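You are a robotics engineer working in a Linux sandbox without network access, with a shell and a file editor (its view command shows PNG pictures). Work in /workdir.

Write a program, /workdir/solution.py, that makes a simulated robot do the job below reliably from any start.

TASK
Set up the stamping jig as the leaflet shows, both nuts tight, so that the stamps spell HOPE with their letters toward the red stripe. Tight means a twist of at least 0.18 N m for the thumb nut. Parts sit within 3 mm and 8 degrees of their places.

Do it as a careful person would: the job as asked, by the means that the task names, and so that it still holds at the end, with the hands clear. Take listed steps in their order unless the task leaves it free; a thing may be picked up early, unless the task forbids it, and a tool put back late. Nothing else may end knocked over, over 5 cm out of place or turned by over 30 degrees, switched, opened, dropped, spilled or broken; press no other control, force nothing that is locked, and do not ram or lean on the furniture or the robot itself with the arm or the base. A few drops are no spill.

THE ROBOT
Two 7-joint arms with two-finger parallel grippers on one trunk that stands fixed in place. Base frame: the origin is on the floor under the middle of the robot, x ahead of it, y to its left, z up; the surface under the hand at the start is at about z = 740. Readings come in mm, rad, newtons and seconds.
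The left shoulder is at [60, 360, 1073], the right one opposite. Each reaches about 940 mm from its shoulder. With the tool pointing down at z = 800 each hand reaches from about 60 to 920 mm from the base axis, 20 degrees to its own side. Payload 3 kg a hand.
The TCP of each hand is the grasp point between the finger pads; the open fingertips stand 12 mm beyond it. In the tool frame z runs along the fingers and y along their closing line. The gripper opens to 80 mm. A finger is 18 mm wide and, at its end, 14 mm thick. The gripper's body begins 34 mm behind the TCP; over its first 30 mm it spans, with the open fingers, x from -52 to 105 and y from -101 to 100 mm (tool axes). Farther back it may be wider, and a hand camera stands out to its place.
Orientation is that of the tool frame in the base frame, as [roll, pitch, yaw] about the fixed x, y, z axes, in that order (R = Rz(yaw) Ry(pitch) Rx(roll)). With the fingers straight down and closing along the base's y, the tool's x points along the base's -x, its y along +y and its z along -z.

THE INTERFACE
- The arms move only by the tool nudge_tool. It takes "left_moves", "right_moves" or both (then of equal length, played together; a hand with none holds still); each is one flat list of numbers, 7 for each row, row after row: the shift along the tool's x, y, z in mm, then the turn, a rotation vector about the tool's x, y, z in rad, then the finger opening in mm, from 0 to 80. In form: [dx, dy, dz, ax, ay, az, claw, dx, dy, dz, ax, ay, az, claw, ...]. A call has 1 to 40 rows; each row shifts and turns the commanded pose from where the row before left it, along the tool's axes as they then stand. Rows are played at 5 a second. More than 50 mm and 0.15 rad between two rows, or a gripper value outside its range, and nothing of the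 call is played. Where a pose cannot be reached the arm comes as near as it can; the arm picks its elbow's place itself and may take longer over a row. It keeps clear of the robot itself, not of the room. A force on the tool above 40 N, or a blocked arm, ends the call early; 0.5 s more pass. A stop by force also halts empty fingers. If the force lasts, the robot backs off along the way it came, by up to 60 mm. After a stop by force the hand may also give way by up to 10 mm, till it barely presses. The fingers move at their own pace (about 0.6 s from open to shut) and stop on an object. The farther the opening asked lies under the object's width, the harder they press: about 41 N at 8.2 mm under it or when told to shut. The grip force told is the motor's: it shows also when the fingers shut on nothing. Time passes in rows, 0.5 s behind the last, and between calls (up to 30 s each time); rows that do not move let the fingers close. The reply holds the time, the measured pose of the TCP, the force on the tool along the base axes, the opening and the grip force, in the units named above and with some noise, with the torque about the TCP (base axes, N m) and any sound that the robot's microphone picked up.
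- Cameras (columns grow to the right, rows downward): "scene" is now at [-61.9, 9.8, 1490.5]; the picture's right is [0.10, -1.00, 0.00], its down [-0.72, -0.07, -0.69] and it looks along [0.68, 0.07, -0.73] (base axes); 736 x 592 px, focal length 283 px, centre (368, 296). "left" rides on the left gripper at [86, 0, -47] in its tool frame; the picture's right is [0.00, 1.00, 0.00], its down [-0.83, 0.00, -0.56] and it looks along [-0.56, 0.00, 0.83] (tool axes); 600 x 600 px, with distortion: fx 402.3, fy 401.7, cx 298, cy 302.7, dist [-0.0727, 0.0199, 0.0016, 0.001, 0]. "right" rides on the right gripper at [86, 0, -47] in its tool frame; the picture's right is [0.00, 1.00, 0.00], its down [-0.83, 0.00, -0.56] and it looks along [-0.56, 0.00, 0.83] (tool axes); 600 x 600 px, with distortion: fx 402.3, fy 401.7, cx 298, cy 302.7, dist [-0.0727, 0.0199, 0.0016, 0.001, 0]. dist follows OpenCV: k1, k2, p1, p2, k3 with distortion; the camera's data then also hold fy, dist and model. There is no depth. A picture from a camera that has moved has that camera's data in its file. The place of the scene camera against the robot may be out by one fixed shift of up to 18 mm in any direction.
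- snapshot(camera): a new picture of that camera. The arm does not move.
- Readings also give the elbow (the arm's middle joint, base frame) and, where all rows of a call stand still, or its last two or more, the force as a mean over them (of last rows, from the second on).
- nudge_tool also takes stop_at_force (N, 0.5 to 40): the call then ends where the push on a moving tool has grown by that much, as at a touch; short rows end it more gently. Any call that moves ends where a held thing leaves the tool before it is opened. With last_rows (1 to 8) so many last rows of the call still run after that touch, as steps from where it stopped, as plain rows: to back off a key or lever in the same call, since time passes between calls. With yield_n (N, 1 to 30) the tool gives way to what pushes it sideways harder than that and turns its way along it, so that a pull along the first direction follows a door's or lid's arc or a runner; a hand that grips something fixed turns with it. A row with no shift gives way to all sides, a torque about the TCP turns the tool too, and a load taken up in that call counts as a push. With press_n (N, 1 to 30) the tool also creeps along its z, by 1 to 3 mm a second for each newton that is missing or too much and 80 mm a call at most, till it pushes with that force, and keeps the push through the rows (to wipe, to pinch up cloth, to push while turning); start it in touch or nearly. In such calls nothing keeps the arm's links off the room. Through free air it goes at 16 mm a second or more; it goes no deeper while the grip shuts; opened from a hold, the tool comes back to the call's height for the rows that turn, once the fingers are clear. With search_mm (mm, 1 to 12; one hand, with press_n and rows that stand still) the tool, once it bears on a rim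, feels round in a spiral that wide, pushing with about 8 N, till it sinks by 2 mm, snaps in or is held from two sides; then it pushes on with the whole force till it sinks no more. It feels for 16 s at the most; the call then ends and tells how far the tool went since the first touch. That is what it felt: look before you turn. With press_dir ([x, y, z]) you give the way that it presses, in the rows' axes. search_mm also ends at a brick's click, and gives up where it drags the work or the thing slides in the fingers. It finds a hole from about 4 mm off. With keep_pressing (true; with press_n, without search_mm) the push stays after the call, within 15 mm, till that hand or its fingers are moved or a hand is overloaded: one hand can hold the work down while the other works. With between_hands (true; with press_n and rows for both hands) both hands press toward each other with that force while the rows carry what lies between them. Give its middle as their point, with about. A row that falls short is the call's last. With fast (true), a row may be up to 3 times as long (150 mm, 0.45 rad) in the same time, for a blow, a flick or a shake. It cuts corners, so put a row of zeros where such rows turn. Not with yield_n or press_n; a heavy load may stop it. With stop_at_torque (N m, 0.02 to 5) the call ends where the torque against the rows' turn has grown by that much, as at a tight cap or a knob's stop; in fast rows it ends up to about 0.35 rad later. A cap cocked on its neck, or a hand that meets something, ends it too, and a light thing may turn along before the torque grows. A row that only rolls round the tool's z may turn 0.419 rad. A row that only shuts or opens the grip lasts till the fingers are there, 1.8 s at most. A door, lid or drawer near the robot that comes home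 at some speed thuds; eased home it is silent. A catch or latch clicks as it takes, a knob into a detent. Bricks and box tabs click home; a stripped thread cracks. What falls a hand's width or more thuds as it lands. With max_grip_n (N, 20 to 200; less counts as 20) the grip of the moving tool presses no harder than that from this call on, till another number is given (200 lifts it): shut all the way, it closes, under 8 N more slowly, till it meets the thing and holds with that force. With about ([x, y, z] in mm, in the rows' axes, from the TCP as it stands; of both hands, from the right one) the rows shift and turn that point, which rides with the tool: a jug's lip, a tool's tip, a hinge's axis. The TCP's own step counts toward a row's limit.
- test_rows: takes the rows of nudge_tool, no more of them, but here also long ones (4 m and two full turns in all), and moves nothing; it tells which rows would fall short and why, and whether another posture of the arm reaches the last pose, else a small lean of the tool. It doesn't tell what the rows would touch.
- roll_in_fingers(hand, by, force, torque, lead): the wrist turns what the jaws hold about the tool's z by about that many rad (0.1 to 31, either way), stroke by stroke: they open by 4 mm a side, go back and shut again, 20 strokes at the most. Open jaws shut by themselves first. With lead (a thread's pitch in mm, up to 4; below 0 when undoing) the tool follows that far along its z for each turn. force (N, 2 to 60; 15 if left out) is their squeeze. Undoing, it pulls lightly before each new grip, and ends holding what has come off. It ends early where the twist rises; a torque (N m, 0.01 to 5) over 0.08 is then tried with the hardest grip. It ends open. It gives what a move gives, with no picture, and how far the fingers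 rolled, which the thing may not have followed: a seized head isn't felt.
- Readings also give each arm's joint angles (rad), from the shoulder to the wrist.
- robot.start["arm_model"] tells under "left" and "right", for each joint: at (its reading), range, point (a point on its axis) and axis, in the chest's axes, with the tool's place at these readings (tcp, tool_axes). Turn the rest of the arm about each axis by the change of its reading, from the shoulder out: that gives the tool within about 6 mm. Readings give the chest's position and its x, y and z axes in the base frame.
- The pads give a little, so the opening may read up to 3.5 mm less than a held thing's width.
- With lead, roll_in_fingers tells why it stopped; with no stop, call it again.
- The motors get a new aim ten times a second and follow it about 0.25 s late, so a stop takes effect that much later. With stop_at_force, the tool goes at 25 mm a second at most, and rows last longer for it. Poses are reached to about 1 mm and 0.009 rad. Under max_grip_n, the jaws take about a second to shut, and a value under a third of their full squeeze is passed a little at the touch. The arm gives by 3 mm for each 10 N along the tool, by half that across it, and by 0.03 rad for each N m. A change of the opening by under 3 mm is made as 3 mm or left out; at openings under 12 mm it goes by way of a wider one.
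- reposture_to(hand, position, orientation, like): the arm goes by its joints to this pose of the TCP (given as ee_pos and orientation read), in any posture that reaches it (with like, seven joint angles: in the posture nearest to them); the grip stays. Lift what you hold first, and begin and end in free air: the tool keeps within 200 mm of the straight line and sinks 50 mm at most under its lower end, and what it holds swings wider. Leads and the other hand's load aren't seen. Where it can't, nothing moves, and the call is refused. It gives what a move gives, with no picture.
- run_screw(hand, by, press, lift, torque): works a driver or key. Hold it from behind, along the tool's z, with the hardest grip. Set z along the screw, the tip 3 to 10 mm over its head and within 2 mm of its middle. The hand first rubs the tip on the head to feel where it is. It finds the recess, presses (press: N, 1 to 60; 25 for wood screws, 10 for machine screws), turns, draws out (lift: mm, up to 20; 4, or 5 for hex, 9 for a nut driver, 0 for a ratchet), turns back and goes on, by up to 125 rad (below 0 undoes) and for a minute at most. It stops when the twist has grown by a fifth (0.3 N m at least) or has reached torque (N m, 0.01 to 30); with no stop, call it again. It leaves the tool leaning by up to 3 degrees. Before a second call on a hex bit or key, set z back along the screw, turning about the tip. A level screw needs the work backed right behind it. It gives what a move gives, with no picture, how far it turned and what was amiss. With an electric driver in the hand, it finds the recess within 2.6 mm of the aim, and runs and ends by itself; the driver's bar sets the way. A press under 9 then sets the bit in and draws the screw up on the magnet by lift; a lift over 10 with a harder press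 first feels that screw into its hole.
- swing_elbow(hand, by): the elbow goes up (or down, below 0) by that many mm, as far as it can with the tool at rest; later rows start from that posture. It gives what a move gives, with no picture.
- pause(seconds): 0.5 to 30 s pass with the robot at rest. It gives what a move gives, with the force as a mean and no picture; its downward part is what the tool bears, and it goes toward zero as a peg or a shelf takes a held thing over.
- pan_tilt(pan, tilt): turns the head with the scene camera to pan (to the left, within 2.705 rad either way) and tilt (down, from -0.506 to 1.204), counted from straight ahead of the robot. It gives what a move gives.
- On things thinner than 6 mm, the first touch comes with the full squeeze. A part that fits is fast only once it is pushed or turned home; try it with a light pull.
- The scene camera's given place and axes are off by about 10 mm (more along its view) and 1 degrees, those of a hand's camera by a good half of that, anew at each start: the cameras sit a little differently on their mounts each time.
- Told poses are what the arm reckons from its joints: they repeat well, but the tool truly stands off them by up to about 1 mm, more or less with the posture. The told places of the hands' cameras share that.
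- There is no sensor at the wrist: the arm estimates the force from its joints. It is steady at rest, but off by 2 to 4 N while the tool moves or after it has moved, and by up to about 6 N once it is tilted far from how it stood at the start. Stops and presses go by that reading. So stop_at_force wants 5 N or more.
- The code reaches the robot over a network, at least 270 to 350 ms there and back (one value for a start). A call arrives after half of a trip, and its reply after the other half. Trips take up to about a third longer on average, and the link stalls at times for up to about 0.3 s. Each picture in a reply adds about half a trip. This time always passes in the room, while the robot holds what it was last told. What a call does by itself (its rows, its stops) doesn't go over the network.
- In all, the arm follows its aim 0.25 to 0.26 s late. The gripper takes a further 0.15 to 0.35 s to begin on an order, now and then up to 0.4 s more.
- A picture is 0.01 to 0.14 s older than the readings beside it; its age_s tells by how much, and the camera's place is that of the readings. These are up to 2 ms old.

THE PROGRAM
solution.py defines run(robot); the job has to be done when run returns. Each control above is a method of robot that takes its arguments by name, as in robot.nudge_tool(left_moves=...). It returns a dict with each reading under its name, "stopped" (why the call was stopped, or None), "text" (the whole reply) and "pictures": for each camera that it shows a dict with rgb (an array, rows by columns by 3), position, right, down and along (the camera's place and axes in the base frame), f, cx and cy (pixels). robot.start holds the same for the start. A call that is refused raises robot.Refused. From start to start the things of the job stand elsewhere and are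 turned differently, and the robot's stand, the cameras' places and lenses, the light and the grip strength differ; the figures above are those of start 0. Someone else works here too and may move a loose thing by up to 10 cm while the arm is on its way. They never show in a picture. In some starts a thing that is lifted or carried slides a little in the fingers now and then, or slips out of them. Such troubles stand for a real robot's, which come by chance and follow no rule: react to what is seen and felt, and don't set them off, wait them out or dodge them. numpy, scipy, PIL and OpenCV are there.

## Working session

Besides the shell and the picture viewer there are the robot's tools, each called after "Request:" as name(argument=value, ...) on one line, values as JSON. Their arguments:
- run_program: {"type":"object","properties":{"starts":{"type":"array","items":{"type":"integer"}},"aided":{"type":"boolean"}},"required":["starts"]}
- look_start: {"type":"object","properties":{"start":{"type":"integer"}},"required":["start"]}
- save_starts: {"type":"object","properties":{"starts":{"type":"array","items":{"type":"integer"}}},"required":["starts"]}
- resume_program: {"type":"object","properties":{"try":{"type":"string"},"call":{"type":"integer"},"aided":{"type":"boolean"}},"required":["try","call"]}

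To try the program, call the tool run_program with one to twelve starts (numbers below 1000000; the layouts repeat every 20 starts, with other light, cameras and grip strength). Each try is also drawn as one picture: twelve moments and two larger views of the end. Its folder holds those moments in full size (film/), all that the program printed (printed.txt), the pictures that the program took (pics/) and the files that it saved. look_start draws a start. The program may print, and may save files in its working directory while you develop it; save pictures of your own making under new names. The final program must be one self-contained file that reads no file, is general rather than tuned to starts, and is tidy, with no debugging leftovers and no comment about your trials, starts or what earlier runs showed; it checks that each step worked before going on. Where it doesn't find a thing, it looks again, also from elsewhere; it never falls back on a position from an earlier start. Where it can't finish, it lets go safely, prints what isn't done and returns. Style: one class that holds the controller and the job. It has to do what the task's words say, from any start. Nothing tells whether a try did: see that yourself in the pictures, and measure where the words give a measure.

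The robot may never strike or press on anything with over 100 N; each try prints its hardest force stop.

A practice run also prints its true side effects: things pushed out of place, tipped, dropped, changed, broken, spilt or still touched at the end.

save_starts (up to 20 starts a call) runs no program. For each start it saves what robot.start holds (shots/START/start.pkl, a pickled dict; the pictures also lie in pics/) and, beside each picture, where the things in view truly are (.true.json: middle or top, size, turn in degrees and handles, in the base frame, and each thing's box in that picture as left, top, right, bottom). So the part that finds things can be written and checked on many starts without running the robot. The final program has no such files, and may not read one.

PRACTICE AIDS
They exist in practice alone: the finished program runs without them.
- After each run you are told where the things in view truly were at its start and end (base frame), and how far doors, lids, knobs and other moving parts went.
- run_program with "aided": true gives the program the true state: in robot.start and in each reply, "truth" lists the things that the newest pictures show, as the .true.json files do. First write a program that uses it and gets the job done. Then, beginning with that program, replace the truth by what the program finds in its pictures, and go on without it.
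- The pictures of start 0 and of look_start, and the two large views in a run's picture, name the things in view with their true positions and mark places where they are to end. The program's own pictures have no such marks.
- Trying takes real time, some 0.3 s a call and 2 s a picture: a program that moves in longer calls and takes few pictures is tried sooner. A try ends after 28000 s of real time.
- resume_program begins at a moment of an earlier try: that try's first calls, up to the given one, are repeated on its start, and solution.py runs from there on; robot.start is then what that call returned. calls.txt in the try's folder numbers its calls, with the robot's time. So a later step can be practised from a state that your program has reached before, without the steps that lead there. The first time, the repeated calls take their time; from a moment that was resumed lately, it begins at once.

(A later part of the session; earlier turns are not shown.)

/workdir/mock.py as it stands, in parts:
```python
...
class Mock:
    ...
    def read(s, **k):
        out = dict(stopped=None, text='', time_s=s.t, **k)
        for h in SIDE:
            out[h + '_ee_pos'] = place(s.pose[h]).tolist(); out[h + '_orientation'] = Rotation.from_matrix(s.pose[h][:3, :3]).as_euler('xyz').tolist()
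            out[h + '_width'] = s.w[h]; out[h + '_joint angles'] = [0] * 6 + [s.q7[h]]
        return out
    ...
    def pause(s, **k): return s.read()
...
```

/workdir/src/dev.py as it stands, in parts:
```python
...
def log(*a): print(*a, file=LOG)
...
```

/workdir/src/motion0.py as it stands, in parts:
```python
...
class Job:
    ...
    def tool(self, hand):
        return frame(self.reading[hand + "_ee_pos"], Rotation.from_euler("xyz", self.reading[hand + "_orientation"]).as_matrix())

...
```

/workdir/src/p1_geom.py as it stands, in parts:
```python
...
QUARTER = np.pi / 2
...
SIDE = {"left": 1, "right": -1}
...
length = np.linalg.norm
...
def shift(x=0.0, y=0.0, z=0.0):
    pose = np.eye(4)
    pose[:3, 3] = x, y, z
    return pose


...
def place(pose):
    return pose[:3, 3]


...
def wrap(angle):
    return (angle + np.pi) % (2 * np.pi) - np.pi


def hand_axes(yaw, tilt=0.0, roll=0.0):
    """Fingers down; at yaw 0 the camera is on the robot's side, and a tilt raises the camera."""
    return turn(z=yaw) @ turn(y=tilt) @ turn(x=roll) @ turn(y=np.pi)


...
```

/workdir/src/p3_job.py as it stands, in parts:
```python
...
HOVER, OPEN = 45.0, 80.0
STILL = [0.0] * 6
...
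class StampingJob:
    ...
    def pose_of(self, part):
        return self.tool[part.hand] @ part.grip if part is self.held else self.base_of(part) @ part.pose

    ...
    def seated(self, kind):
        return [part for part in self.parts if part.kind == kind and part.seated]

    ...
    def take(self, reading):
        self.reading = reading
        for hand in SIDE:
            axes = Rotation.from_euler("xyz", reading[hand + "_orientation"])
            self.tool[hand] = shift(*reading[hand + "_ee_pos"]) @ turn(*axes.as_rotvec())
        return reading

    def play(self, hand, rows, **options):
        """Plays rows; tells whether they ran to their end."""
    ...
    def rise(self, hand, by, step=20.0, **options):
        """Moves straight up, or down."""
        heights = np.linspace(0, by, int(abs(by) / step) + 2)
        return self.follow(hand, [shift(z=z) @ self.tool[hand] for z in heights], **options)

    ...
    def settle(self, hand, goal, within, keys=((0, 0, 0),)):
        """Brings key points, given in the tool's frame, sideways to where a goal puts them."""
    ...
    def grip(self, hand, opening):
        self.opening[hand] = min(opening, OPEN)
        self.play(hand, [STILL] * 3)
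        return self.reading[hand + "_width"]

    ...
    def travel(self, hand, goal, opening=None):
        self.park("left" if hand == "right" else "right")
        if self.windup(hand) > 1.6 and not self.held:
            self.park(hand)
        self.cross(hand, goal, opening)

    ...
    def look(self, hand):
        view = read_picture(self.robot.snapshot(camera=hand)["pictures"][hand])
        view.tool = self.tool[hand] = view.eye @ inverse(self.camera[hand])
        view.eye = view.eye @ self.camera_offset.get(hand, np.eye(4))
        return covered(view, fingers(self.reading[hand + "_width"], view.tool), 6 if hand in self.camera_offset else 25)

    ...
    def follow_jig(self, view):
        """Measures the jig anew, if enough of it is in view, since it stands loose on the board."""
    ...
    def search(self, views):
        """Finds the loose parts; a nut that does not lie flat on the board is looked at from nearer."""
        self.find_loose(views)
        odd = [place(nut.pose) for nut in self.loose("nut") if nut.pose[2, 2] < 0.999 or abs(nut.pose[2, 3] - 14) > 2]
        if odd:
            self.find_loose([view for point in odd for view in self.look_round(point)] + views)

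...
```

```bash
cd /workdir && for f in e3.txt e4.txt e5.txt e6.txt; do echo "== $f"; cat $f; done; cat exp.py; cat src/dev.py; ls runs | tail -30
```

```text
== e3.txt
nut = job.seated("nut")[-1]; hand = nut.hand
around = lambda z, job=job, nut=nut, hand=hand: job.jig @ shift(z=z) @ nut.pose @ hand_axes(-SIDE[hand] * QUARTER)
job.travel(hand, around(HOVER), 44.0); job.follow_jig(job.look(hand)); job.settle(hand, around(1.5), 0.6)
job.grip(hand, 0.0)
def state(job=job, hand=hand, nut=nut):
    r = job.take(job.robot.pause(seconds=1.0)); job.look(hand)
    p = place(job.pose_of(nut))
    t = min([t for t in job.robot.truth if "nut" in t["name"].split()], key=lambda t, p=p: length(p - t["centre"]))
    return f"hand {np.degrees(heading(job.tool[hand])):.1f} Tz {r[hand + '_wrist_torque'][2]} grip {r[hand + '_finger_force']} nut {t['yaw']}"
log("M", state())
for k in range(16):
    job.play(hand, [[0, 0, 0, 0, 0, 0.015], STILL]); log("M", state())
job.grip(hand, 44.0); log("M", state()); job.rise(hand, HOVER)
== e4.txt
nut = job.seated("nut")[-1]; hand = nut.hand
around = lambda z, job=job, nut=nut, hand=hand: job.jig @ shift(z=z) @ nut.pose @ hand_axes(-SIDE[hand] * QUARTER)
job.travel(hand, around(HOVER), 44.0); job.follow_jig(job.look(hand)); job.settle(hand, around(1.5), 0.6)
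job.grip(hand, 0.0)
def state(job=job, hand=hand, nut=nut):
    r = job.take(job.robot.pause(seconds=1.0)); job.look(hand)
    p = place(job.pose_of(nut))
    t = min([t for t in job.robot.truth if "nut" in t["name"].split()], key=lambda t, p=p: length(p - t["centre"]))
    return f"hand {np.degrees(heading(job.tool[hand])):.1f} Tz {r[hand + '_wrist_torque'][2]} grip {r[hand + '_finger_force']} nut {t['yaw']}"
log("M start", state())
for name, step, count in (("undo", -0.035, 34), ("redo", 0.026, 64)):
    for k in range(count):
        job.play(hand, [[0, 0, 0, 0, 0, step], STILL]); log("M", name, state())
    job.grip(hand, 44.0); log("M open", state()); job.grip(hand, 0.0); log("M shut", state())
job.grip(hand, 44.0); job.rise(hand, HOVER)
== e5.txt
def main(job):
    nut = job.seated("nut")[-1]; hand = nut.hand
    def around(z): return job.jig @ shift(z=z) @ nut.pose @ hand_axes(-SIDE[hand] * QUARTER)
    def yaw():
        job.look(hand); p = place(job.pose_of(nut))
        t = min([t for t in job.robot.truth if "nut" in t["name"].split()], key=lambda t: length(p - t["centre"]))
        g = [t for t in job.robot.truth if "guide" in t["name"].split()][0]
        return t["yaw"] - g["yaw"]
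    def regrip(**o):
        job.grip(hand, 44.0); job.follow_jig(job.look(hand)); job.settle(hand, around(1.5), 0.6)
        job.opening[hand] = 0.0; job.play(hand, [STILL] * 8, **o)
    def loosen(to):
        regrip(max_grip_n=200)
        for _ in range(8):
            d = wrap(np.radians(y0 + to - yaw()))
            if abs(d) < 0.03: break
            job.play(hand, [[0, 0, 0, 0, 0, -d / 6]] * 6)
    job.travel(hand, around(HOVER), 44.0); regrip(); y0 = yaw(); log("M left at", y0)
    for rep in range(4):
        for thr in (0.12, 0.2, 0.3, 0.4):
            loosen(30); a = yaw() - y0; h = heading(job.tool[hand])
            done = job.play(hand, [[0, 0, 0, 0, 0, 0.018]] * 40, stop_at_torque=thr)
            log("M stop", thr, "from", a, "to", yaw() - y0, "hand", round(np.degrees(h - heading(job.tool[hand])), 1), "ran out" * done, job.reading[hand + "_finger_force"])
    for cap in (20, 20, 20, 30, 200):
        loosen(40); regrip(max_grip_n=cap); f = job.reading[hand + "_finger_force"]; out = []
        for by, tq in ((6, SNUG), (4, TIGHT), (4, TIGHT)):
            job.grip(hand, 44.0); job.settle(hand, around(1.5), 0.6)
            r = job.take(job.robot.roll_in_fingers(hand=hand, by=by, force=60, torque=tq, lead=PITCH)); out += [(round(r["fingers rolled"], 1), bool(r["stopped"]), yaw() - y0)]
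        for step in (0.015, 0.05, 0.15, 0.4):
            regrip(); job.play(hand, [[0, 0, 0, 0, 0, step]] * min(40, int(1.2 / step))); out += [(step, yaw() - y0)]
        log("M cap", cap, f, out)
    job.grip(hand, 44.0); job.rise(hand, HOVER)
main(job)
== e6.txt
def main(job):
    nut = job.seated("nut")[-1]; hand = nut.hand
    def around(z): return job.jig @ shift(z=z) @ nut.pose @ hand_axes(-SIDE[hand] * QUARTER)
    def tz(): return job.reading[hand + "_wrist_torque"][2]
    job.travel(hand, around(HOVER), 44.0); job.follow_jig(job.look(hand)); job.settle(hand, around(1.5), 0.6)
    for rep in range(20):
        for opening in (0.0, 44.0):
            job.grip(hand, opening); a = tz()
            job.play(hand, [[0, 0, 0, 0, 0, 0.1]] * 3); b = tz()
            job.grip(hand, 44.0); c = tz()
            log("M", opening, a, b, c)
            job.play(hand, [[0, 0, 0, 0, 0, -0.1]] * 3)
        if rep % 5 == 4: job.follow_jig(job.look(hand)); job.settle(hand, around(1.5), 0.6)
    job.rise(hand, HOVER)
main(job)
import sys,re,glob,pickle
code=open(sys.argv[1]).read(); fs=[]
for a in sys.argv[2:]:
    d,n=a.split(':'); f=sorted((int(re.search(r'state(\d+)',f)[1]),f) for f in glob.glob(f'/workdir/runs/{d}/state*_attempt.pkl'))
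    k,f=[x for x in f if x[0]>=int(n)][0]; fs.append(f); print(d,k,pickle.load(open(f,'rb'))['reading']['time_s'])
s=''.join(open(f'src/{n}.py').read() for n in ('p1_geom','p2_models','p3_job','dev'))
open('solution.py','w').write(s.replace('RESUME = None',f'RESUME = ({fs!r}, {code!r})'))


# ================================================================ development wrapper
import pickle, time, traceback, os
np.set_printoptions(suppress=True, precision=2, linewidth=200)
LOG = open("log.txt", "w", buffering=1)
def log(*a): print(*a, file=LOG)
def brief(x):
    if isinstance(x, np.ndarray) and x.shape == (4, 4): return f"<{place(x).round(1)} yaw{np.degrees(heading(x)):.1f} lean{np.degrees(lean(x)):.1f}>"
    if hasattr(x, "kind"): return f"{x.kind}{x.letter or ''}{brief(x.pose)}"
    if hasattr(x, "merit"): return f"plan[{x.hand[0]} {brief(x.grasp)} o{x.opening:.0f} m{x.merit:.1f}]"
    if isinstance(x, SimpleNamespace): return f"view{getattr(x, 'n', '')}"
    if isinstance(x, (list, tuple)): return "(" + ",".join(brief(v) for v in x[:8]) + ")"
    if isinstance(x, (float, np.floating)): return f"{x:.2f}"
    if isinstance(x, np.ndarray) and x.size > 8: return "arr"
    if isinstance(x, dict) or callable(x): return "."
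    return str(x).replace("\n", "")
class Tap:
    def __init__(s, robot, n=0):
        s.r = robot; s.n = n; s.start = robot.start; s.Refused = robot.Refused; s.t = 0; s.truth = []; s.hook = None
    def __getattr__(s, name):
        def call(**kw):
            if s.hook: s.hook(name, kw)
            out = getattr(s.r, name)(**kw); s.n += 1; s.t = out.get("time_s", s.t)
            if name == "snapshot": s.pic = out["pictures"]; s.truth = out.get("truth", [])
            else:
                h = kw.get("hand") or ("left" if "left_moves" in kw else "right")
                ex = {k: v for k, v in out.items() if not k.startswith(("left_", "right_", "chest", "head", "left j", "right j", "stopped in")) and k not in ("stopped", "text", "time_s", "truth", "pictures")}
                o = {k: v for k, v in kw.items() if "moves" not in k}
                log(f"        #{s.n} t{s.t} {name[:5]} {h[0]} rows{len(kw.get(h + '_moves', [])) // 7} {o or ''} p{out[h + '_ee_pos']} F{out[h + '_force']} T{out[h + '_wrist_torque']} w{out[h + '_width']}/{out[h + '_finger_force']} q {np.round(out[h + '_joint angles'], 1)} e{out[h + '_elbow'][2]:.0f}", (out["stopped"] or "")[:70], ex or "", "OUTOFREACH" * ("out of reach" in out["text"]))
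            return out
        return call
DEPTH = [0]
def traced(name, fn):
    def wrapper(self, *a, **k):
        ind = " " * DEPTH[0]; log(f"{ind}> {name}{brief(a) if name != 'attempt' else ''} #{self.robot.n}"); DEPTH[0] += 1; t0 = time.process_time(); FOUND[0] = 0
        if name in SAVE: pickle.dump({k: v for k, v in vars(self).items() if k != "robot" and not callable(v)}, open(f"state{self.robot.n}_{name}.pkl", "wb"))
        try: out = fn(self, *a, **k)
        except RuntimeError as e: log(f"{ind}! {name}: {e}"); raise
        finally: DEPTH[0] -= 1
        extra = ""
        if name == "check_grip": extra = f"grip {place(self.held.grip)} pitch {np.degrees(np.arctan2(self.held.grip[0, 2], -self.held.grip[2, 2])):.1f} roll {np.degrees(self.held.grip[1, 2]):.1f} found {self.held.found:.2f} at {brief(inverse(self.jig) @ a[0].tool @ self.held.grip)} " + truth_of(self, self.held.kind, a[0].tool @ self.held.grip)
        if name in ("measure", "tighten"): extra = f"{a[0].found:.2f} " + brief(a[0]) + truth_of(self, a[0].kind, self.pose_of(a[0]))
        if name in ("follow_jig", "calibrate", "find_board"): extra = brief(self.jig) + f" found {FOUND[0]:.2f}"
        if name in ("find_loose", "read_stamps", "find_stamp"): extra = " ".join(brief(p) + f"{p.found:.2f}" for p in self.parts if not p.seated and (p.kind == "stamp") == (name != "find_loose"))
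        log(f"{ind}< {name} {brief(out) if out is not None else ''} {extra} cpu{time.process_time() - t0:.1f}")
        return out
    return wrapper
def truth_of(self, kind, pose):
    mid = apply(pose, (0, 0, KINDS[kind].box[2][0] / 2)); ts = [t for t in self.robot.truth if kind in t["name"].split()]
    if not ts: return ""
    t = min(ts, key=lambda t: length(mid - t["centre"]))
    return f" ERR{(mid - t['centre']).round(1)} tilt{t['tilt']} yaw{t['yaw']}"
SAVE = ("attempt", "insert", "pick", "tighten", "check_grip", "measure", "follow_jig", "find_loose")
TRACE = SAVE + ("lower_to", "settle", "find_board", "calibrate", "need", "read_stamps", "find_label", "find_stamp", "confirm", "choose_grasp", "release", "put_back", "move", "move_aside", "drag", "plan_drag", "prepare", "mount_bar", "mount_nut", "mount_stamp", "inspect")
for _n in TRACE: setattr(StampingJob, _n, traced(_n, getattr(StampingJob, _n)))
FOUND = [0]
_fit, _letter = fit, read_letter
def fit(*a):
    out = _fit(*a); FOUND[0] = max(FOUND[0], out[1]); return out
def read_letter(view, stamp, word):
    out = _letter(view, stamp, word); log("letter", out, np.array([letter_match(view, stamp, l) for l in word])); return out
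_look = StampingJob.look
def look(self, hand):
    view = _look(self, hand); view.n = self.robot.n
    pic = dict(self.robot.pic[hand]); pic["rgb"] = cv2.imencode(".png", pic["rgb"])[1]
    pickle.dump(dict(pic=pic, hand=hand, truth=self.robot.truth, reading={k: v for k, v in self.reading.items() if k != "pictures"}), open(f"view{view.n}.pkl", "wb"))
    return view
StampingJob.look = look
RESUME = None
FAULTS = None
def run(robot):
    try:
        if RESUME is None:
            job = StampingJob(Tap(robot))
            if FAULTS: exec(FAULTS, {**globals(), "job": job, "robot": robot})
            job.run()
        else:
            now = job = StampingJob.__new__(StampingJob); t = robot.pause(seconds=0.5)["time_s"]
            f = min(RESUME[0], key=lambda f: abs(pickle.load(open(f, "rb"))["reading"]["time_s"] - t)); log(f)
            vars(job).update(dict(barred=[], dragged_to=[], posture={h: [0, 0, 0, 2.1, 0, 1.07, 0.1] for h in SIDE}), **pickle.load(open(f, "rb")))
            job.robot = Tap(robot, int(f.split("state")[1].split("_")[0]) + 1); job.take(job.robot.pause(seconds=0.5))
            exec(RESUME[1], {**globals(), "job": job, "robot": robot})
    except Exception as e:
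        log(traceback.format_exc()); print("EXC", repr(e))
031_start70
032_start100
032_start101
032_start102
032_start103
032_start104
032_start105
032_start106
032_start107
032_start108
032_start109
033_start43
034_start109
034_start110
034_start111
034_start112
034_start113
034_start114
034_start115
034_start116
034_start117
034_start118
034_start119
034_start120
035_start117
036_start120
037_start117
038_start120
039_start111
040_start117
```

```bash
cd /workdir && for r in runs/03[5-9]* runs/040*; do echo "== $r"; tail -n 25 $r/printed.txt | cut -c1-220; done
```

```text
== runs/035_start117
== runs/036_start120
== runs/037_start117
== runs/038_start120
== runs/039_start111
== runs/040_start117
```

```bash
cd /workdir && for r in runs/035* runs/036* runs/039*; do echo "== $r"; grep '^M' $r/log.txt | cut -c1-260; done; grep -n "roll_" runs/034_start117/log.txt | cut -c1-330; sed -n 1,3p runs/034_start117/calls.txt; ls runs/034_start117 | grep -v pkl
```

```text
== runs/035_start117
M hand 90.2 Tz -0.05 grip 19.9 nut -75.0
M hand 89.7 Tz 0.14 grip 20.1 nut -75.0
M hand 88.8 Tz 0.06 grip 19.9 nut -75.0
M hand 88.0 Tz 0.07 grip 19.8 nut -75.0
M hand 87.2 Tz -0.01 grip 20.3 nut -76.0
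M hand 86.4 Tz 0.07 grip 20.1 nut -76.0
M hand 85.6 Tz 0.15 grip 19.8 nut -76.0
M hand 84.8 Tz 0.1 grip 20.1 nut -76.0
M hand 83.8 Tz 0.1 grip 19.3 nut -76.0
M hand 83.0 Tz 0.09 grip 20.0 nut -77.0
M hand 82.1 Tz 0.18 grip 19.6 nut -77.0
M hand 81.3 Tz 0.16 grip 20.4 nut -77.0
M hand 80.5 Tz 0.02 grip 20.1 nut -77.0
M hand 79.6 Tz -0.03 grip 20.2 nut -77.0
M hand 78.5 Tz 0.0 grip 20.3 nut -77.0
M hand 77.7 Tz -0.03 grip 19.9 nut -77.0
M hand 76.8 Tz -0.13 grip 20.1 nut -77.0
M hand 76.8 Tz -0.18 grip 0.2 nut -77.0
== runs/036_start120
M hand 89.7 Tz -0.05 grip 20.9 nut 126.0
M hand 89.3 Tz 0.04 grip 21.2 nut 126.0
M hand 88.2 Tz 0.12 grip 21.1 nut 126.0
M hand 87.4 Tz 0.05 grip 20.7 nut 126.0
M hand 86.5 Tz 0.08 grip 20.7 nut 126.0
M hand 85.6 Tz -0.05 grip 20.8 nut 126.0
M hand 84.7 Tz -0.01 grip 21.0 nut 126.0
M hand 84.2 Tz -0.02 grip 20.7 nut 126.0
M hand 83.3 Tz 0.07 grip 20.8 nut 126.0
M hand 82.4 Tz 0.14 grip 20.5 nut 126.0
M hand 81.5 Tz 0.2 grip 21.5 nut 126.0
M hand 80.6 Tz 0.17 grip 21.4 nut 126.0
M hand 79.8 Tz 0.1 grip 20.8 nut 126.0
M hand 78.9 Tz 0.1 grip 20.5 nut 125.0
M hand 78.0 Tz 0.13 grip 20.9 nut 125.0
M hand 77.2 Tz 0.12 grip 21.1 nut 125.0
M hand 76.4 Tz 0.17 grip 21.0 nut 124.0
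M hand 76.4 Tz 0.02 grip 0.1 nut 124.0
== runs/039_start111
M left at 150.0
M stop 0.12 from 30.0 to 25.0 hand 5.6  41.0
M stop 0.2 from 30.0 to 9.0 hand 20.5  40.7
M stop 0.3 from 30.0 to 13.0 hand 21.8  40.4
M stop 0.4 from 31.0 to 13.0 hand 18.2  40.8
M stop 0.12 from 30.0 to 29.0 hand 1.1  41.0
M stop 0.2 from 30.0 to 12.0 hand 21.4  40.4
M stop 0.3 from 31.0 to 9.0 hand 24.2  40.9
M stop 0.4 from 30.0 to 10.0 hand 27.1  41.1
M stop 0.12 from 29.0 to 25.0 hand 5.7  40.3
M stop 0.2 from 30.0 to 21.0 hand 9.0  40.8
M stop 0.3 from 30.0 to 27.0 hand 3.1  41.1
M stop 0.4 from 30.0 to 14.0 hand 15.5  41.1
M stop 0.12 from 30.0 to 18.0 hand 11.6  41.4
M stop 0.2 from 30.0 to 17.0 hand 12.5  40.9
M stop 0.3 from 29.0 to 23.0 hand 5.9  41.2
M stop 0.4 from 30.0 to 14.0 hand 15.2  41.1
M cap 20 18.5 [(0.4, True, 8.0), (1.2, True, -1.0), (2.7, True, -2.0), (0.015, -4.0), (0.05, -4.0), (0.15, -4.0), (0.4, -4.0)]
M cap 20 18.9 [(0.4, True, 8.0), (0.2, True, 2.0), (4.0, False, -2.0), (0.015, -3.0), (0.05, -3.0), (0.15, -3.0), (0.4, -3.0)]
M cap 20 19.3 [(0.4, True, 8.0), (1.2, True, -1.0), (0.8, True, -2.0), (0.015, -3.0), (0.05, -3.0), (0.15, -3.0), (0.4, -2.0)]
M cap 30 24.7 [(0.5, True, 4.0), (0.2, True, -1.0), (4.0, False, -3.0), (0.015, -3.0), (0.05, -4.0), (0.15, -4.0), (0.4, -3.0)]
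M cap 200 41.5 [(0.4, True, 9.0), (0.2, True, 0.0), (2.7, True, -2.0), (0.015, -4.0), (0.05, -4.0), (0.15, -5.0), (0.4, -5.0)]
247:        #122 t323.3 roll_ r rows0 {'hand': 'right', 'by': 31, 'force': 60, 'torque': 0.3, 'lead': 1.0} p[586.8, -110.0, 816.2] F[-0.4, 0.0, -0.8] T[0.12, 0.02, 0.08] w38.8/0.0 q [ 0.9  0.6 -0.4  2.1  0.4  0.6  2.1] e1301  {'fingers rolled': 19.199, 'strokes': 7} 
256:        #128 t413.9 roll_ r rows0 {'hand': 'right', 'by': 31, 'force': 60, 'torque': 0.3, 'lead': 1.0} p[587.2, -110.4, 813.4] F[0.4, 0.8, -1.0] T[0.06, 0.16, -0.08] w39.8/0.0 q [ 0.5  0.5 -0.1  2.1  0.1  0.5  0.9] e1307  {'fingers rolled': 18.884, 'strokes': 8} 
264:        #133 t467.4 roll_ r rows0 {'hand': 'right', 'by': 31, 'force': 60, 'torque': 0.3, 'lead': 1.0} p[587.1, -110.5, 814.4] F[-0.6, -1.1, 0.9] T[0.09, -0.01, -0.07] w39.1/0.1 q [ 0.4  0.5  0.   2.1 -0.   0.5  0.1] e1308 the twist at the wrist rose to the torque asked for {'fingers rolled': 8.535, 'strokes': 5} 
271:        #137 t494.9 roll_ r rows0 {'hand': 'right', 'by': 4, 'force': 60, 'torque': 0.45, 'lead': 1.0} p[586.8, -110.9, 814.2] F[0.3, -1.7, -0.2] T[0.18, -0.07, -0.09] w38.4/0.0 q [ 0.3  0.5  0.1  2.1 -0.1  0.5 -0.2] e1308  {'fingers rolled': 3.997, 'strokes': 3} 
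460:        #232 t839.4 roll_ r rows0 {'hand': 'right', 'by': 31, 'force': 60, 'torque': 0.3, 'lead': 1.0} p[587.2, 9.5, 816.3] F[-1.0, -1.6, 0.4] T[0.16, -0.08, -0.02] w39.3/0.1 q [ 0.8  0.7 -0.2  1.8  0.2  0.7  2. ] e1273  {'fingers rolled': 18.85, 'strokes': 7} 
474:        #243 t925.1 roll_ r rows0 {'hand': 'right', 'by': 31, 'force': 60, 'torque': 0.3, 'lead': 1.0} p[586.1, 9.1, 813.9] F[-0.1, -0.6, 1.6] T[0.03, -0.06, -0.02] w40.0/0.1 q [ 0.8  0.7 -0.2  1.8  0.2  0.7  2. ] e1273  {'fingers rolled': 18.85, 'strokes': 7} 
482:        #248 t1003.5 roll_ r rows0 {'hand': 'right', 'by': 31, 'force': 60, 'torque': 0.3, 'lead': 1.0} p[586.3, 10.0, 813.6] F[-0.5, -1.5, 0.5] T[0.27, 0.01, -0.23] w38.8/0.1 q [ 0.5  0.7  0.1  1.8 -0.1  0.7  0.1] e1274  {'fingers rolled': 10.472, 'strokes': 8} 
490:        #253 t1070.0 roll_ r rows0 {'hand': 'right', 'by': 31, 'force': 60, 'torque': 0.3, 'lead': 1.0} p[585.5, 9.5, 813.9] F[-0.5, -0.7, 1.0] T[0.15, 0.16, -0.07] w38.8/0.1 q [ 0.8  0.7 -0.2  1.8  0.3  0.7  2. ] e1273  {'fingers rolled': 12.584, 'strokes': 7} 
497:        #257 t1098.8 roll_ r rows0 {'hand': 'right', 'by': 4, 'force': 60, 'torque': 0.45, 'lead': 1.0} p[586.2, 9.1, 813.8] F[-0.3, -1.0, 0.0] T[0.06, 0.07, -0.12] w39.4/0.2 q [ 0.5  0.7  0.2  1.8 -0.2  0.7 -0. ] e1274  {'fingers rolled': 3.997, 'strokes': 3} 
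1 5.3 s nudge_tool
2 8.3 s nudge_tool
3 8.6 s snapshot
calls.txt
film
film.png
log.txt
pics
printed.txt
solution.py
```

```bash
cd /workdir && export OMP_NUM_THREADS=1 OPENBLAS_NUM_THREADS=1 && cat > e7.txt <<'EOF'
def main(job):
    nut = job.seated("nut")[-1]; hand = nut.hand
    def around(z): return job.jig @ shift(z=z) @ nut.pose @ hand_axes(-SIDE[hand] * QUARTER)
    def st(): return f"z {job.tool[hand][2, 3] - job.pose_of(nut)[2, 3]:.1f} Fz {job.reading[hand + '_force'][2]} grip {job.reading[hand + '_finger_force']} w {job.reading[hand + '_width']}"
    job.travel(hand, around(HOVER), 44.0); job.follow_jig(job.look(hand))
    for thr in (10, 14, 18, 22, 26, 30, 14, 18, 22):
        job.grip(hand, 44.0); job.settle(hand, around(12), 0.6); job.settle(hand, around(7.5), 0.6); job.grip(hand, 0.0); job.grip(hand, 0.0); a = st()
        done = job.play(hand, [[0, 0, 0.5, 0, 0, 0]] * 20, stop_at_force=thr)
        log("M thr", thr, a, "->", st(), "ran out" * done, job.reading["stopped"], job.reading["text"][:300].replace("\n", " ") * (thr == 10))
    for rep in range(2):
        job.grip(hand, 44.0); job.settle(hand, around(12), 0.6); job.settle(hand, around(7.5), 0.6); job.grip(hand, 0.0); job.grip(hand, 0.0); log("M start", st())
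        for k in range(10):
            job.play(hand, [[0, 0, 1.2, 0, 0, 0]]); log("M step", k, st())
            if job.tool[hand][2, 3] - job.pose_of(nut)[2, 3] < -0.5: break
        job.take(job.robot.pause(seconds=1.0)); log("M rest", st())
    job.grip(hand, 44.0); job.rise(hand, HOVER)
main(job)
EOF
python exp.py e7.txt 034_start117:261
```

```text
034_start117 261 1104.3
```

Request:
resume_program(try="034_start117", call=261, aided=true)

```text
start 117: the program ran to its end; ended at 1275 s after 104 calls; force stops 0; side effects: none; picture: runs/041_start117/film.png
truly, at the start (base frame, mm): brass name plate middle [562.0, 140.0, 760.0], turned -90.0 degrees; stamp guide middle [632.0, 140.0, 759.0], turned -90.0 degrees; blue letter stamp middle [652.0, -255.0, 785.0], turned -90.0 degrees; yellow letter stamp middle [652.0, -175.0, 785.0], turned -90.0 degrees; green letter stamp middle [652.0, -295.0, 785.0], turned -90.0 degrees; orange letter stamp middle [652.0, -215.0, 785.0], turned -90.0 degrees; thumb nut middle [619.0, -251.0, 756.0], turned 6.0 degrees; thumb nut middle [546.0, -326.0, 756.0], turned 55.0 degrees; stamping jig middle [587.0, -50.0, 777.0], turned -90.0 degrees; brown job board middle [617.0, -50.0, 755.0], turned -90.0 degrees; pendant box middle [472.0, -660.0, 749.0], turned -86.0 degrees; wax tin middle [562.0, -660.0, 748.0], turned -90.0 degrees; stamping jig leaflet middle [902.0, -22.0, 873.0], turned -86.0 degrees; teal mailer left inner wall middle [382.0, -686.0, 741.0], turned to -0.0 degrees (shut 90.0, open 0.0)
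truly, at the end (base frame, mm): brass name plate middle [587.0, -51.0, 778.0], turned -89.0 degrees; stamp guide middle [587.0, -50.0, 788.0], turned -89.0 degrees; blue letter stamp middle [653.0, -255.0, 785.0], turned -90.0 degrees; yellow letter stamp middle [653.0, -175.0, 785.0], turned -90.0 degrees; green letter stamp middle [653.0, -295.0, 785.0], turned -90.0 degrees; orange letter stamp middle [653.0, -215.0, 785.0], turned -90.0 degrees; thumb nut middle [587.0, 10.0, 805.0], turned -75.0 degrees; thumb nut middle [587.0, -110.0, 805.0], turned 43.0 degrees; stamping jig middle [587.0, -50.0, 777.0], turned -90.0 degrees; brown job board middle [618.0, -50.0, 755.0], turned -90.0 degrees; stamping jig leaflet middle [902.0, -22.0, 873.0], turned -86.0 degrees
truly, parts that move: teal mailer left inner wall turns from 90 (shut) to 0 (open) degrees: -0 at the start, -0 to -0 on the way, -0 at the end
```

```bash
cd /workdir && grep '^M' runs/041_start117/log.txt | cut -c1-420
```

```text
M thr 10 z 7.6 Fz 0.8 grip 20.3 w 24.5 -> z 7.6 Fz 0.9 grip 19.7 w 24.5  stopped in row 10 (right hand): the force on the tool changed by as much as was asked; the commanded pose now lies on the row's line, as far along as the tool got time_s: 1120.6 left_ee_pos: [398.3, 509.6, 1033.0] left_orientation: [3.141, 0.0, -3.138] left_force: [-1.5, -1.2, -1.1] left_wrist_torque: [0.05, -0.36, -0.02] left_width: 79.7 left_f
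M thr 14 z 7.0 Fz 0.8 grip 20.6 w 24.5 -> z 6.6 Fz 1.1 grip 20.8 w 24.5  stopped in row 14 (right hand): the force on the tool changed by as much as was asked; the commanded pose now lies on the row's line, as far along as the tool got 
M thr 18 z 6.9 Fz 0.9 grip 20.4 w 24.5 -> z 6.7 Fz 1.3 grip 20.6 w 24.5  stopped in row 18 (right hand): the force on the tool changed by as much as was asked; the commanded pose now lies on the row's line, as far along as the tool got 
M thr 22 z 7.2 Fz 0.5 grip 20.3 w 24.5 -> z 6.6 Fz 19.0 grip 20.3 w 24.5 ran out None 
M thr 26 z 6.9 Fz -0.1 grip 19.8 w 24.5 -> z 6.4 Fz 18.3 grip 20.2 w 24.5 ran out None 
M thr 30 z 8.0 Fz 1.2 grip 20.4 w 24.5 -> z 6.7 Fz 17.9 grip 19.8 w 24.5 ran out None 
M thr 14 z 7.2 Fz 0.0 grip 19.7 w 24.5 -> z 6.7 Fz 0.2 grip 19.3 w 24.5  stopped in row 16 (right hand): the force on the tool changed by as much as was asked; the commanded pose now lies on the row's line, as far along as the tool got 
M thr 18 z 8.1 Fz 0.3 grip 20.1 w 24.5 -> z 6.8 Fz 0.9 grip 20.6 w 24.5  stopped in row 20 (right hand): the force on the tool changed by as much as was asked; the commanded pose now lies on the row's line, as far along as the tool got 
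M thr 22 z 7.6 Fz 0.5 grip 20.1 w 24.5 -> z 6.7 Fz 16.5 grip 20.3 w 24.5 ran out None 
M start z 7.7 Fz -0.3 grip 19.6 w 24.5
M step 0 z 7.7 Fz 2.0 grip 19.2 w 24.5
M step 1 z 7.7 Fz 4.8 grip 20.4 w 24.5
M step 2 z 7.6 Fz 8.6 grip 20.1 w 24.5
M step 3 z 7.6 Fz 10.2 grip 19.4 w 24.5
M step 4 z 6.7 Fz 11.2 grip 19.9 w 24.7
M step 5 z 6.6 Fz 11.9 grip 20.0 w 24.5
M step 6 z 6.6 Fz 14.1 grip 20.3 w 24.5
M step 7 z 6.6 Fz 16.3 grip 20.2 w 24.5
M step 8 z 6.5 Fz 20.0 grip 19.9 w 24.5
M step 9 z 6.5 Fz 22.0 grip 19.6 w 24.5
M rest z 6.5 Fz 22.0 grip 20.1 w 24.5
M start z 7.5 Fz 2.4 grip 19.8 w 24.5
M step 0 z 7.5 Fz 4.2 grip 20.2 w 24.5
M step 1 z 7.5 Fz 6.5 grip 19.9 w 24.5
M step 2 z 7.5 Fz 10.0 grip 19.9 w 24.5
M step 3 z 7.4 Fz 12.3 grip 20.1 w 24.5
M step 4 z 7.0 Fz 12.7 grip 19.9 w 24.5
M step 5 z 6.6 Fz 14.8 grip 20.5 w 24.5
M step 6 z 6.6 Fz 17.7 grip 20.1 w 24.5
M step 7 z 6.6 Fz 19.3 grip 20.2 w 24.5
M step 8 z 6.5 Fz 21.1 grip 19.9 w 24.5
M step 9 z 6.5 Fz 23.1 grip 20.2 w 24.5
M rest z 6.5 Fz 22.6 grip 20.0 w 24.5
```

```bash
cd /workdir && export OMP_NUM_THREADS=1 OPENBLAS_NUM_THREADS=1 && cat > e8.txt <<'EOF'
def main(job):
    nut = job.seated("nut")[-1]; hand = nut.hand
    def around(z): return job.jig @ shift(z=z) @ nut.pose @ hand_axes(-SIDE[hand] * QUARTER)
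    def zz(): return job.tool[hand][2, 3] - job.pose_of(nut)[2, 3]
    job.travel(hand, around(HOVER), 44.0); job.follow_jig(job.look(hand))
    for z0 in (10, 5.5, 4, 2.5, 1.5, 0):
        job.grip(hand, 44.0); job.settle(hand, around(12), 0.6); job.settle(hand, around(z0), 0.6); job.grip(hand, 0.0); job.grip(hand, 0.0)
        out = [(round(zz(), 1), job.reading[hand + '_force'][2])]; w = job.reading[hand + '_width'], job.reading[hand + '_finger_force']
        for k in range(22):
            job.play(hand, [[0, 0, 1.2, 0, 0, 0]]); out += [(round(zz(), 1), job.reading[hand + '_force'][2])]
            if zz() < -1.6 or out[-1][1] > 33: break
        log("M", z0, w, " ".join(f"{a}:{b:.0f}" for a, b in out))
        job.play(hand, [[0, 0, -0.2 * out[-1][1] / 3, 0, 0, 0]] * 5)
    job.grip(hand, 44.0); job.rise(hand, HOVER)
main(job)
EOF
python exp.py e8.txt 034_start117:261 034_start111:232
```

```text
034_start117 261 1104.3
034_start111 232 829.0
```

Request:
resume_program(try="034_start117", call=261, aided=true)

```text
start 117: the program ran to its end; ended at 1281 s after 151 calls; force stops 1, the hardest at 40 N; side effects: none; picture: runs/042_start117/film.png
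truly, at the start (base frame, mm): brass name plate middle [562.0, 140.0, 760.0], turned -90.0 degrees; stamp guide middle [632.0, 140.0, 759.0], turned -90.0 degrees; blue letter stamp middle [652.0, -255.0, 785.0], turned -90.0 degrees; yellow letter stamp middle [652.0, -175.0, 785.0], turned -90.0 degrees; green letter stamp middle [652.0, -295.0, 785.0], turned -90.0 degrees; orange letter stamp middle [652.0, -215.0, 785.0], turned -90.0 degrees; thumb nut middle [619.0, -251.0, 756.0], turned 6.0 degrees; thumb nut middle [546.0, -326.0, 756.0], turned 55.0 degrees; stamping jig middle [587.0, -50.0, 777.0], turned -90.0 degrees; brown job board middle [617.0, -50.0, 755.0], turned -90.0 degrees; pendant box middle [472.0, -660.0, 749.0], turned -86.0 degrees; wax tin middle [562.0, -660.0, 748.0], turned -90.0 degrees; stamping jig leaflet middle [902.0, -22.0, 873.0], turned -86.0 degrees; teal mailer left inner wall middle [382.0, -686.0, 741.0], turned to -0.0 degrees (shut 90.0, open 0.0)
truly, at the end (base frame, mm): brass name plate middle [588.0, -49.0, 778.0], turned -89.0 degrees; stamp guide middle [588.0, -48.0, 788.0], turned -89.0 degrees; blue letter stamp middle [654.0, -254.0, 785.0], turned -90.0 degrees; yellow letter stamp middle [654.0, -174.0, 785.0], turned -90.0 degrees; green letter stamp middle [654.0, -294.0, 785.0], turned -90.0 degrees; orange letter stamp middle [654.0, -214.0, 785.0], turned -90.0 degrees; thumb nut middle [587.0, 12.0, 805.0], turned -74.0 degrees; thumb nut middle [588.0, -108.0, 805.0], turned 43.0 degrees; stamping jig middle [587.0, -48.0, 777.0], turned -90.0 degrees; brown job board middle [619.0, -49.0, 755.0], turned -90.0 degrees; stamping jig leaflet middle [902.0, -22.0, 873.0], turned -86.0 degrees
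truly, parts that move: teal mailer left inner wall turns from 90 (shut) to 0 (open) degrees: -0 at the start, -0 to -0 on the way, -0 at the end
```

```bash
cd /workdir && grep '^M' runs/042_start117/log.txt | cut -c1-420
```

```text
M 10 (24.5, 20.3) 10.0:1 10.0:3 10.0:5 10.0:7 9.9:11 9.0:12 8.1:12 7.6:12 6.8:14 6.8:15 6.8:19 6.7:20 6.7:23 6.7:25 6.7:27 6.7:29 6.7:33
M 5.5 (24.8, 19.4) 5.5:0 5.5:3 5.5:5 5.5:7 5.4:11 5.2:13 4.4:13 4.0:14 2.0:12 2.0:15 1.8:16 -1.0:13 -1.0:15 -1.1:19 -1.1:21 -1.1:23 -1.1:25 -1.1:27 -1.1:31 -1.1:33
M 4 (24.8, 20.1) 3.9:1 3.9:2 3.9:5 3.9:7 3.9:10 3.8:13 3.5:15 1.7:13 1.7:15 1.4:17 -1.2:15 -1.2:18 -1.2:20 -1.2:23 -1.2:24 -1.2:28 -1.2:28 -1.2:31 -1.2:35
M 2.5 (24.8, 20.0) 3.3:2 3.3:6 3.3:7 3.3:10 3.3:12 3.3:14 0.8:11 0.8:13 0.8:16 0.7:20 0.7:21 0.7:24 0.7:26 0.7:29 0.7:30 0.6:34
M 1.5 (24.8, 19.9) 2.1:1 2.1:5 2.1:7 2.1:9 2.1:12 2.1:14 2.0:15 0.2:14 -0.1:16 -1.3:17 -1.3:20 -1.3:20 -1.3:22 -1.3:28 -1.3:31 -1.3:31 -1.3:32 -1.3:37
M 0 (24.8, 19.6) 0.0:1 0.0:2 0.0:6 -0.1:9 -0.1:11 -0.1:13 -0.1:15 -0.5:16 -1.0:18 -1.0:21 -1.1:23 -1.1:25 -1.1:27 -1.1:29 -1.1:32 -1.1:36
```

```bash
cd /workdir && for r in runs/037_start117 runs/038_start120; do echo == $r; python - $r <<'EOF'
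import sys,re
L=open(sys.argv[1]+'/log.txt').read().split('\n'); w=None; out=[]
for l in L:
    m=re.search(r' w([\d.]+)/',l)
    if m: w=m[1]
    if l.startswith('M redo'):
        m=re.search(r'hand (\S+) Tz (\S+) grip (\S+) nut (\S+)',l); out.append(f"{float(m[1]):.0f}/{float(m[4]):.0f}:{w}")
print(' '.join(out))
EOF
done
```

```text
== runs/037_start117
157/-68:24.8 156/-68:24.8 154/-69:24.8 153/-69:24.8 152/-69:24.8 150/-69:25.2 148/-70:25.2 147/-70:25.2 146/-70:25.3 144/-70:25.3 143/-70:25.3 141/-70:25.3 140/-70:25.3 138/-70:25.3 136/-70:25.3 135/-70:25.3 133/-70:25.2 132/-70:25.2 130/-70:25.2 129/-70:24.8 127/-70:24.8 126/-70:24.8 124/-70:24.8 123/-70:24.8 122/-71:24.8 120/-71:24.8 119/-71:25.0 117/-71:25.2 116/-72:25.2 114/-72:25.2 113/-72:25.3 111/-72:25.3 110/-72:25.3 108/-72:25.3 107/-72:25.3 105/-72:25.3 104/-72:25.3 102/-72:25.3 101/-72:25.2 99/-72:25.2 98/-72:25.0 96/-72:24.8 95/-72:24.8 93/-72:24.8 92/-72:24.8 90/-73:24.8 89/-73:24.8 87/-73:25.0 86/-73:25.2 84/-73:25.2 83/-74:25.2 82/-74:25.3 80/-74:25.3 78/-74:25.3 77/-74:25.3 75/-74:25.3 74/-74:25.3 73/-74:25.3 71/-74:25.3 69/-74:25.2 68/-74:25.2 66/-74:25.0 65/-74:24.8 63/-74:24.8
== runs/038_start120
157/171:24.8 155/169:24.8 154/168:24.8 152/166:24.8 151/165:24.8 149/163:24.8 148/162:24.8 147/160:24.8 145/159:24.8 144/158:24.8 142/156:24.8 141/155:24.8 139/153:24.8 138/152:24.8 136/150:24.8 135/148:24.8 133/147:24.8 132/146:24.8 130/144:24.8 129/143:24.8 127/142:24.8 126/140:24.8 124/139:24.8 123/138:24.8 121/136:24.8 120/135:24.8 118/134:24.8 117/133:24.8 116/131:24.8 114/130:24.8 113/129:24.8 111/128:24.8 110/127:24.8 108/127:24.9 107/127:25.0 105/126:25.0 104/126:25.2 102/126:25.2 101/126:25.3 99/126:25.3 98/126:25.4 96/126:25.4 95/126:25.4 93/126:25.4 92/126:25.3 90/126:25.2 89/126:25.2 87/126:25.1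 85/126:25.0 84/126:24.8 82/126:24.8 81/126:24.8 80/125:24.8 78/125:24.8 77/125:24.8 76/124:24.9 74/124:25.0 72/124:25.1 71/124:25.2 69/124:25.3 68/124:25.3 66/124:25.3 65/124:25.4 63/124:25.4
```

```bash
cd /workdir && export OMP_NUM_THREADS=1 OPENBLAS_NUM_THREADS=1 && cat > e9.txt <<'EOF'
def main(job):
    nut = job.seated("nut")[-1]; hand = nut.hand
    def around(z): return job.jig @ shift(z=z) @ nut.pose @ hand_axes(-SIDE[hand] * QUARTER)
    def zz(): return round(job.tool[hand][2, 3] - job.pose_of(nut)[2, 3], 1)
    def yaw():
        job.look(hand); p = place(job.pose_of(nut))
        t = min([t for t in job.robot.truth if "nut" in t["name"].split()], key=lambda t: length(p - t["centre"]))
        g = [t for t in job.robot.truth if "guide" in t["name"].split()][0]
        return t["yaw"] - g["yaw"]
    def regrip(cap, z=1.5):
        job.grip(hand, 44.0); job.settle(hand, around(10), 2.0); job.follow_jig(job.look(hand)); job.settle(hand, around(z), 0.6)
        job.opening[hand] = 0.0; job.play(hand, [STILL] * 10, max_grip_n=cap)
    def loosen(to):
        regrip(200)
        for _ in range(8):
            d = wrap(np.radians(y0 + to - yaw()))
            if abs(d) < 0.04: break
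            job.play(hand, [[0, 0, 0, 0, 0, -d / 6]] * 6)
    job.travel(hand, around(HOVER), 44.0); regrip(200); y0 = yaw(); log("M left at", y0)
    for cap, z, press, step in [(20, 1.5, 0, 0.02), (30, 1.5, 0, 0.02), (200, 1.5, 0, 0.02), (20, 8.5, 30, 0.02), (20, 8.5, 0, 0.02), (20, 1.5, 0, 0.15), (20, 8.5, 20, 0.02), (20, 8.5, 30, 0.1)]:
        loosen(24); out = []
        for rep in range(3):
            regrip(cap, z); f = job.reading[hand + "_finger_force"]; o = dict(press_n=press) if press else {}
            if press: job.play(hand, [STILL] * 10, **o)
            job.play(hand, [[0, 0, 0, 0, 0, step]] * min(40, int(1.2 / step)), **o)
            out += [(yaw() - y0, zz(), job.reading[hand + "_force"][2], job.reading["stopped"])]
        log("M", cap, z, press, step, "grip", f, out)
    job.grip(hand, 44.0); job.rise(hand, HOVER)
main(job)
EOF
python exp.py e9.txt 034_start117:261 034_start111:232
```

```text
034_start117 261 1104.3
034_start111 232 829.0
```

Request:
resume_program(try="034_start111", call=232, aided=true)

```text
start 111: the program ran to its end; ended at 1476 s after 325 calls; force stops 5, the hardest at 41 N; side effects: none; picture: runs/043_start111/film.png
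truly, at the start (base frame, mm): brass name plate middle [712.0, 290.0, 760.0], turned -90.0 degrees; stamp guide middle [782.0, 290.0, 759.0], turned -90.0 degrees; blue letter stamp middle [802.0, -105.0, 785.0], turned -90.0 degrees; yellow letter stamp middle [802.0, -25.0, 785.0], turned -90.0 degrees; green letter stamp middle [802.0, -145.0, 785.0], turned -90.0 degrees; orange letter stamp middle [802.0, -65.0, 785.0], turned -90.0 degrees; thumb nut middle [738.0, -179.0, 756.0], turned 70.0 degrees; thumb nut middle [706.0, -36.0, 756.0], turned 124.0 degrees; stamping jig middle [737.0, 100.0, 777.0], turned -90.0 degrees; brown job board middle [767.0, 100.0, 755.0], turned -90.0 degrees; teal mailer left inner wall middle [532.0, -536.0, 741.0], turned to -0.0 degrees (shut 90.0, open 0.0); pendant box middle [622.0, -510.0, 749.0], turned -86.0 degrees; teal mailer left wall top middle [532.0, -565.0, 741.0], turned to -0.0 degrees (shut 90.0, open 0.0); teal mailer left front ear middle [455.0, -603.0, 741.0], turned to -0.0 degrees (shut 90.0, open 0.0); teal mailer left outer wall middle [532.0, -595.0, 741.0], turned to -0.0 degrees (shut 90.0, open 0.0); wax tin middle [712.0, -510.0, 748.0], turned -90.0 degrees
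truly, at the end (base frame, mm): brass name plate middle [728.0, 104.0, 778.0], turned -83.0 degrees; stamp guide middle [728.0, 104.0, 788.0], turned -83.0 degrees; blue letter stamp middle [805.0, -105.0, 785.0], turned -90.0 degrees; yellow letter stamp middle [805.0, -25.0, 785.0], turned -90.0 degrees; green letter stamp middle [805.0, -145.0, 785.0], turned -90.0 degrees; orange letter stamp middle [805.0, -65.0, 785.0], turned -90.0 degrees; thumb nut middle [721.0, 164.0, 805.0], turned 76.0 degrees; thumb nut middle [736.0, 45.0, 805.0], turned -180.0 degrees; stamping jig middle [728.0, 104.0, 777.0], turned -83.0 degrees; brown job board middle [771.0, 100.0, 755.0], turned -90.0 degrees; teal mailer left front ear middle [455.0, -603.0, 741.0], turned to -0.0 degrees (shut 90.0, open 0.0); stamping jig leaflet middle [1039.0, 137.0, 873.0], turned -84.0 degrees; teal mailer left inner wall middle [532.0, -536.0, 741.0], turned to -0.0 degrees (shut 90.0, open 0.0); teal mailer left wall top middle [532.0, -565.0, 741.0], turned to -0.0 degrees (shut 90.0, open 0.0); teal mailer left outer wall middle [532.0, -595.0, 741.0], turned to -0.0 degrees (shut 90.0, open 0.0); teal mailer front wall middle [454.0, -710.0, 741.0], turned to 0.0 degrees (shut 90.0, open 0.0)
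truly, parts that move: teal mailer left inner wall turns from 90 (shut) to 0 (open) degrees: -0 at the start, -0 to -0 on the way, -0 at the end; teal mailer left wall top turns from 90 (shut) to 0 (open) degrees: -0 at the start, -0 to -0 on the way, -0 at the end; teal mailer left front ear turns from 90 (shut) to 0 (open) degrees: -0 at the start, -0 to -0 on the way, -0 at the end; teal mailer left outer wall turns from 90 (shut) to 0 (open) degrees: -0 at the start, -0 to -0 on the way, -0 at the end; teal mailer front wall turns from 90 (shut) to 0 (open) degrees: 0 at the start, 0 to 0 on the way, 0 at the end
```

```bash
cd /workdir && grep '^M' runs/043_start111/log.txt | cut -c1-420
```

```text
M left at 150.0
M 20 1.5 0 0.02 grip 19.3 [(11.0, np.float64(2.2), -0.7, None), (10.0, np.float64(1.2), 0.4, None), (9.0, np.float64(1.3), 0.4, None)]
M 30 1.5 0 0.02 grip 27.8 [(9.0, np.float64(1.3), -0.6, None), (6.0, np.float64(1.9), -0.8, None), (5.0, np.float64(1.7), 1.2, None)]
M 200 1.5 0 0.02 grip 40.9 [(2.0, np.float64(1.4), -0.4, None), (0.0, np.float64(1.1), 0.2, None), (-1.0, np.float64(1.5), -0.4, None)]
M 20 8.5 30 0.02 grip 18.7 [(8.0, np.float64(6.0), 31.9, None), (7.0, np.float64(-2.1), 29.8, None), (5.0, np.float64(-1.4), 30.0, None)]
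M 20 8.5 0 0.02 grip 18.4 [(15.0, np.float64(8.4), -1.0, None), (12.0, np.float64(9.6), 0.6, None), (12.0, np.float64(8.7), -0.6, None)]
M 20 1.5 0 0.15 grip 19.1 [(12.0, np.float64(1.9), -0.1, None), (11.0, np.float64(1.0), -0.8, None), (9.0, np.float64(1.8), -1.4, None)]
M 20 8.5 20 0.02 grip 18.3 [(11.0, np.float64(6.2), 20.7, None), (10.0, np.float64(6.4), 18.8, None), (8.0, np.float64(5.8), 19.7, None)]
M 20 8.5 30 0.1 grip 17.9 [(9.0, np.float64(6.1), 28.4, None), (9.0, np.float64(-1.1), 1.9, 'stopped in row 9 (left hand): the force on the tool passed its limit at 40 N (the readings are from after the stop); the commanded pose is now the measured one'), (9.0, np.float64(6.1), 2.4, 'stopped in row 10 (left hand): the force on the tool passed its limit at 41 N (the readings are from after the stop); the commanded pos
```

```bash
cd /workdir && export OMP_NUM_THREADS=1 OPENBLAS_NUM_THREADS=1 && cat > e10.txt <<'EOF'
def main(job):
    nut = job.seated("nut")[-1]; hand = nut.hand
    def around(z): return job.jig @ shift(z=z) @ nut.pose @ hand_axes(-SIDE[hand] * QUARTER)
    def zz(): return float(round(job.tool[hand][2, 3] - job.pose_of(nut)[2, 3], 1))
    def yaw():
        job.look(hand); p = place(job.pose_of(nut))
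        t = min([t for t in job.robot.truth if "nut" in t["name"].split()], key=lambda t: length(p - t["centre"]))
        g = [t for t in job.robot.truth if "guide" in t["name"].split()][0]
        return t["yaw"] - g["yaw"]
    def regrip(cap, z=1.5):
        job.grip(hand, 44.0); job.settle(hand, around(10), 2.0); job.follow_jig(job.look(hand)); job.settle(hand, around(z), 0.6)
        job.opening[hand] = 0.0; job.play(hand, [STILL] * 10, max_grip_n=cap)
    def loosen(to):
        regrip(200)
        for _ in range(8):
            d = wrap(np.radians(y0 + to - yaw()))
            if abs(d) < 0.04: break
            job.play(hand, [[0, 0, 0, 0, 0, -d / 6]] * 6)
    job.travel(hand, around(HOVER), 44.0); regrip(200); y0 = yaw(); log("M left at", y0)
    for z, step, count in [(1.5, 0.012, 80), (1.5, 0.006, 160), (1.5, 0.003, 240), (0, 0.006, 160), (3.5, 0.006, 160)]:
        loosen(20); out = []
        for rep in range(3):
            regrip(20, z); f = job.reading[hand + "_finger_force"]
            job.play(hand, [[0, 0, 0, 0, 0, step]] * count)
            out += [(yaw() - y0, zz())]
        log("M", z, step, count, "grip", f, out)
    job.grip(hand, 44.0); job.rise(hand, HOVER)
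main(job)
EOF
python exp.py e10.txt 034_start117:261 034_start111:232
```

```text
034_start117 261 1104.3
034_start111 232 829.0
```

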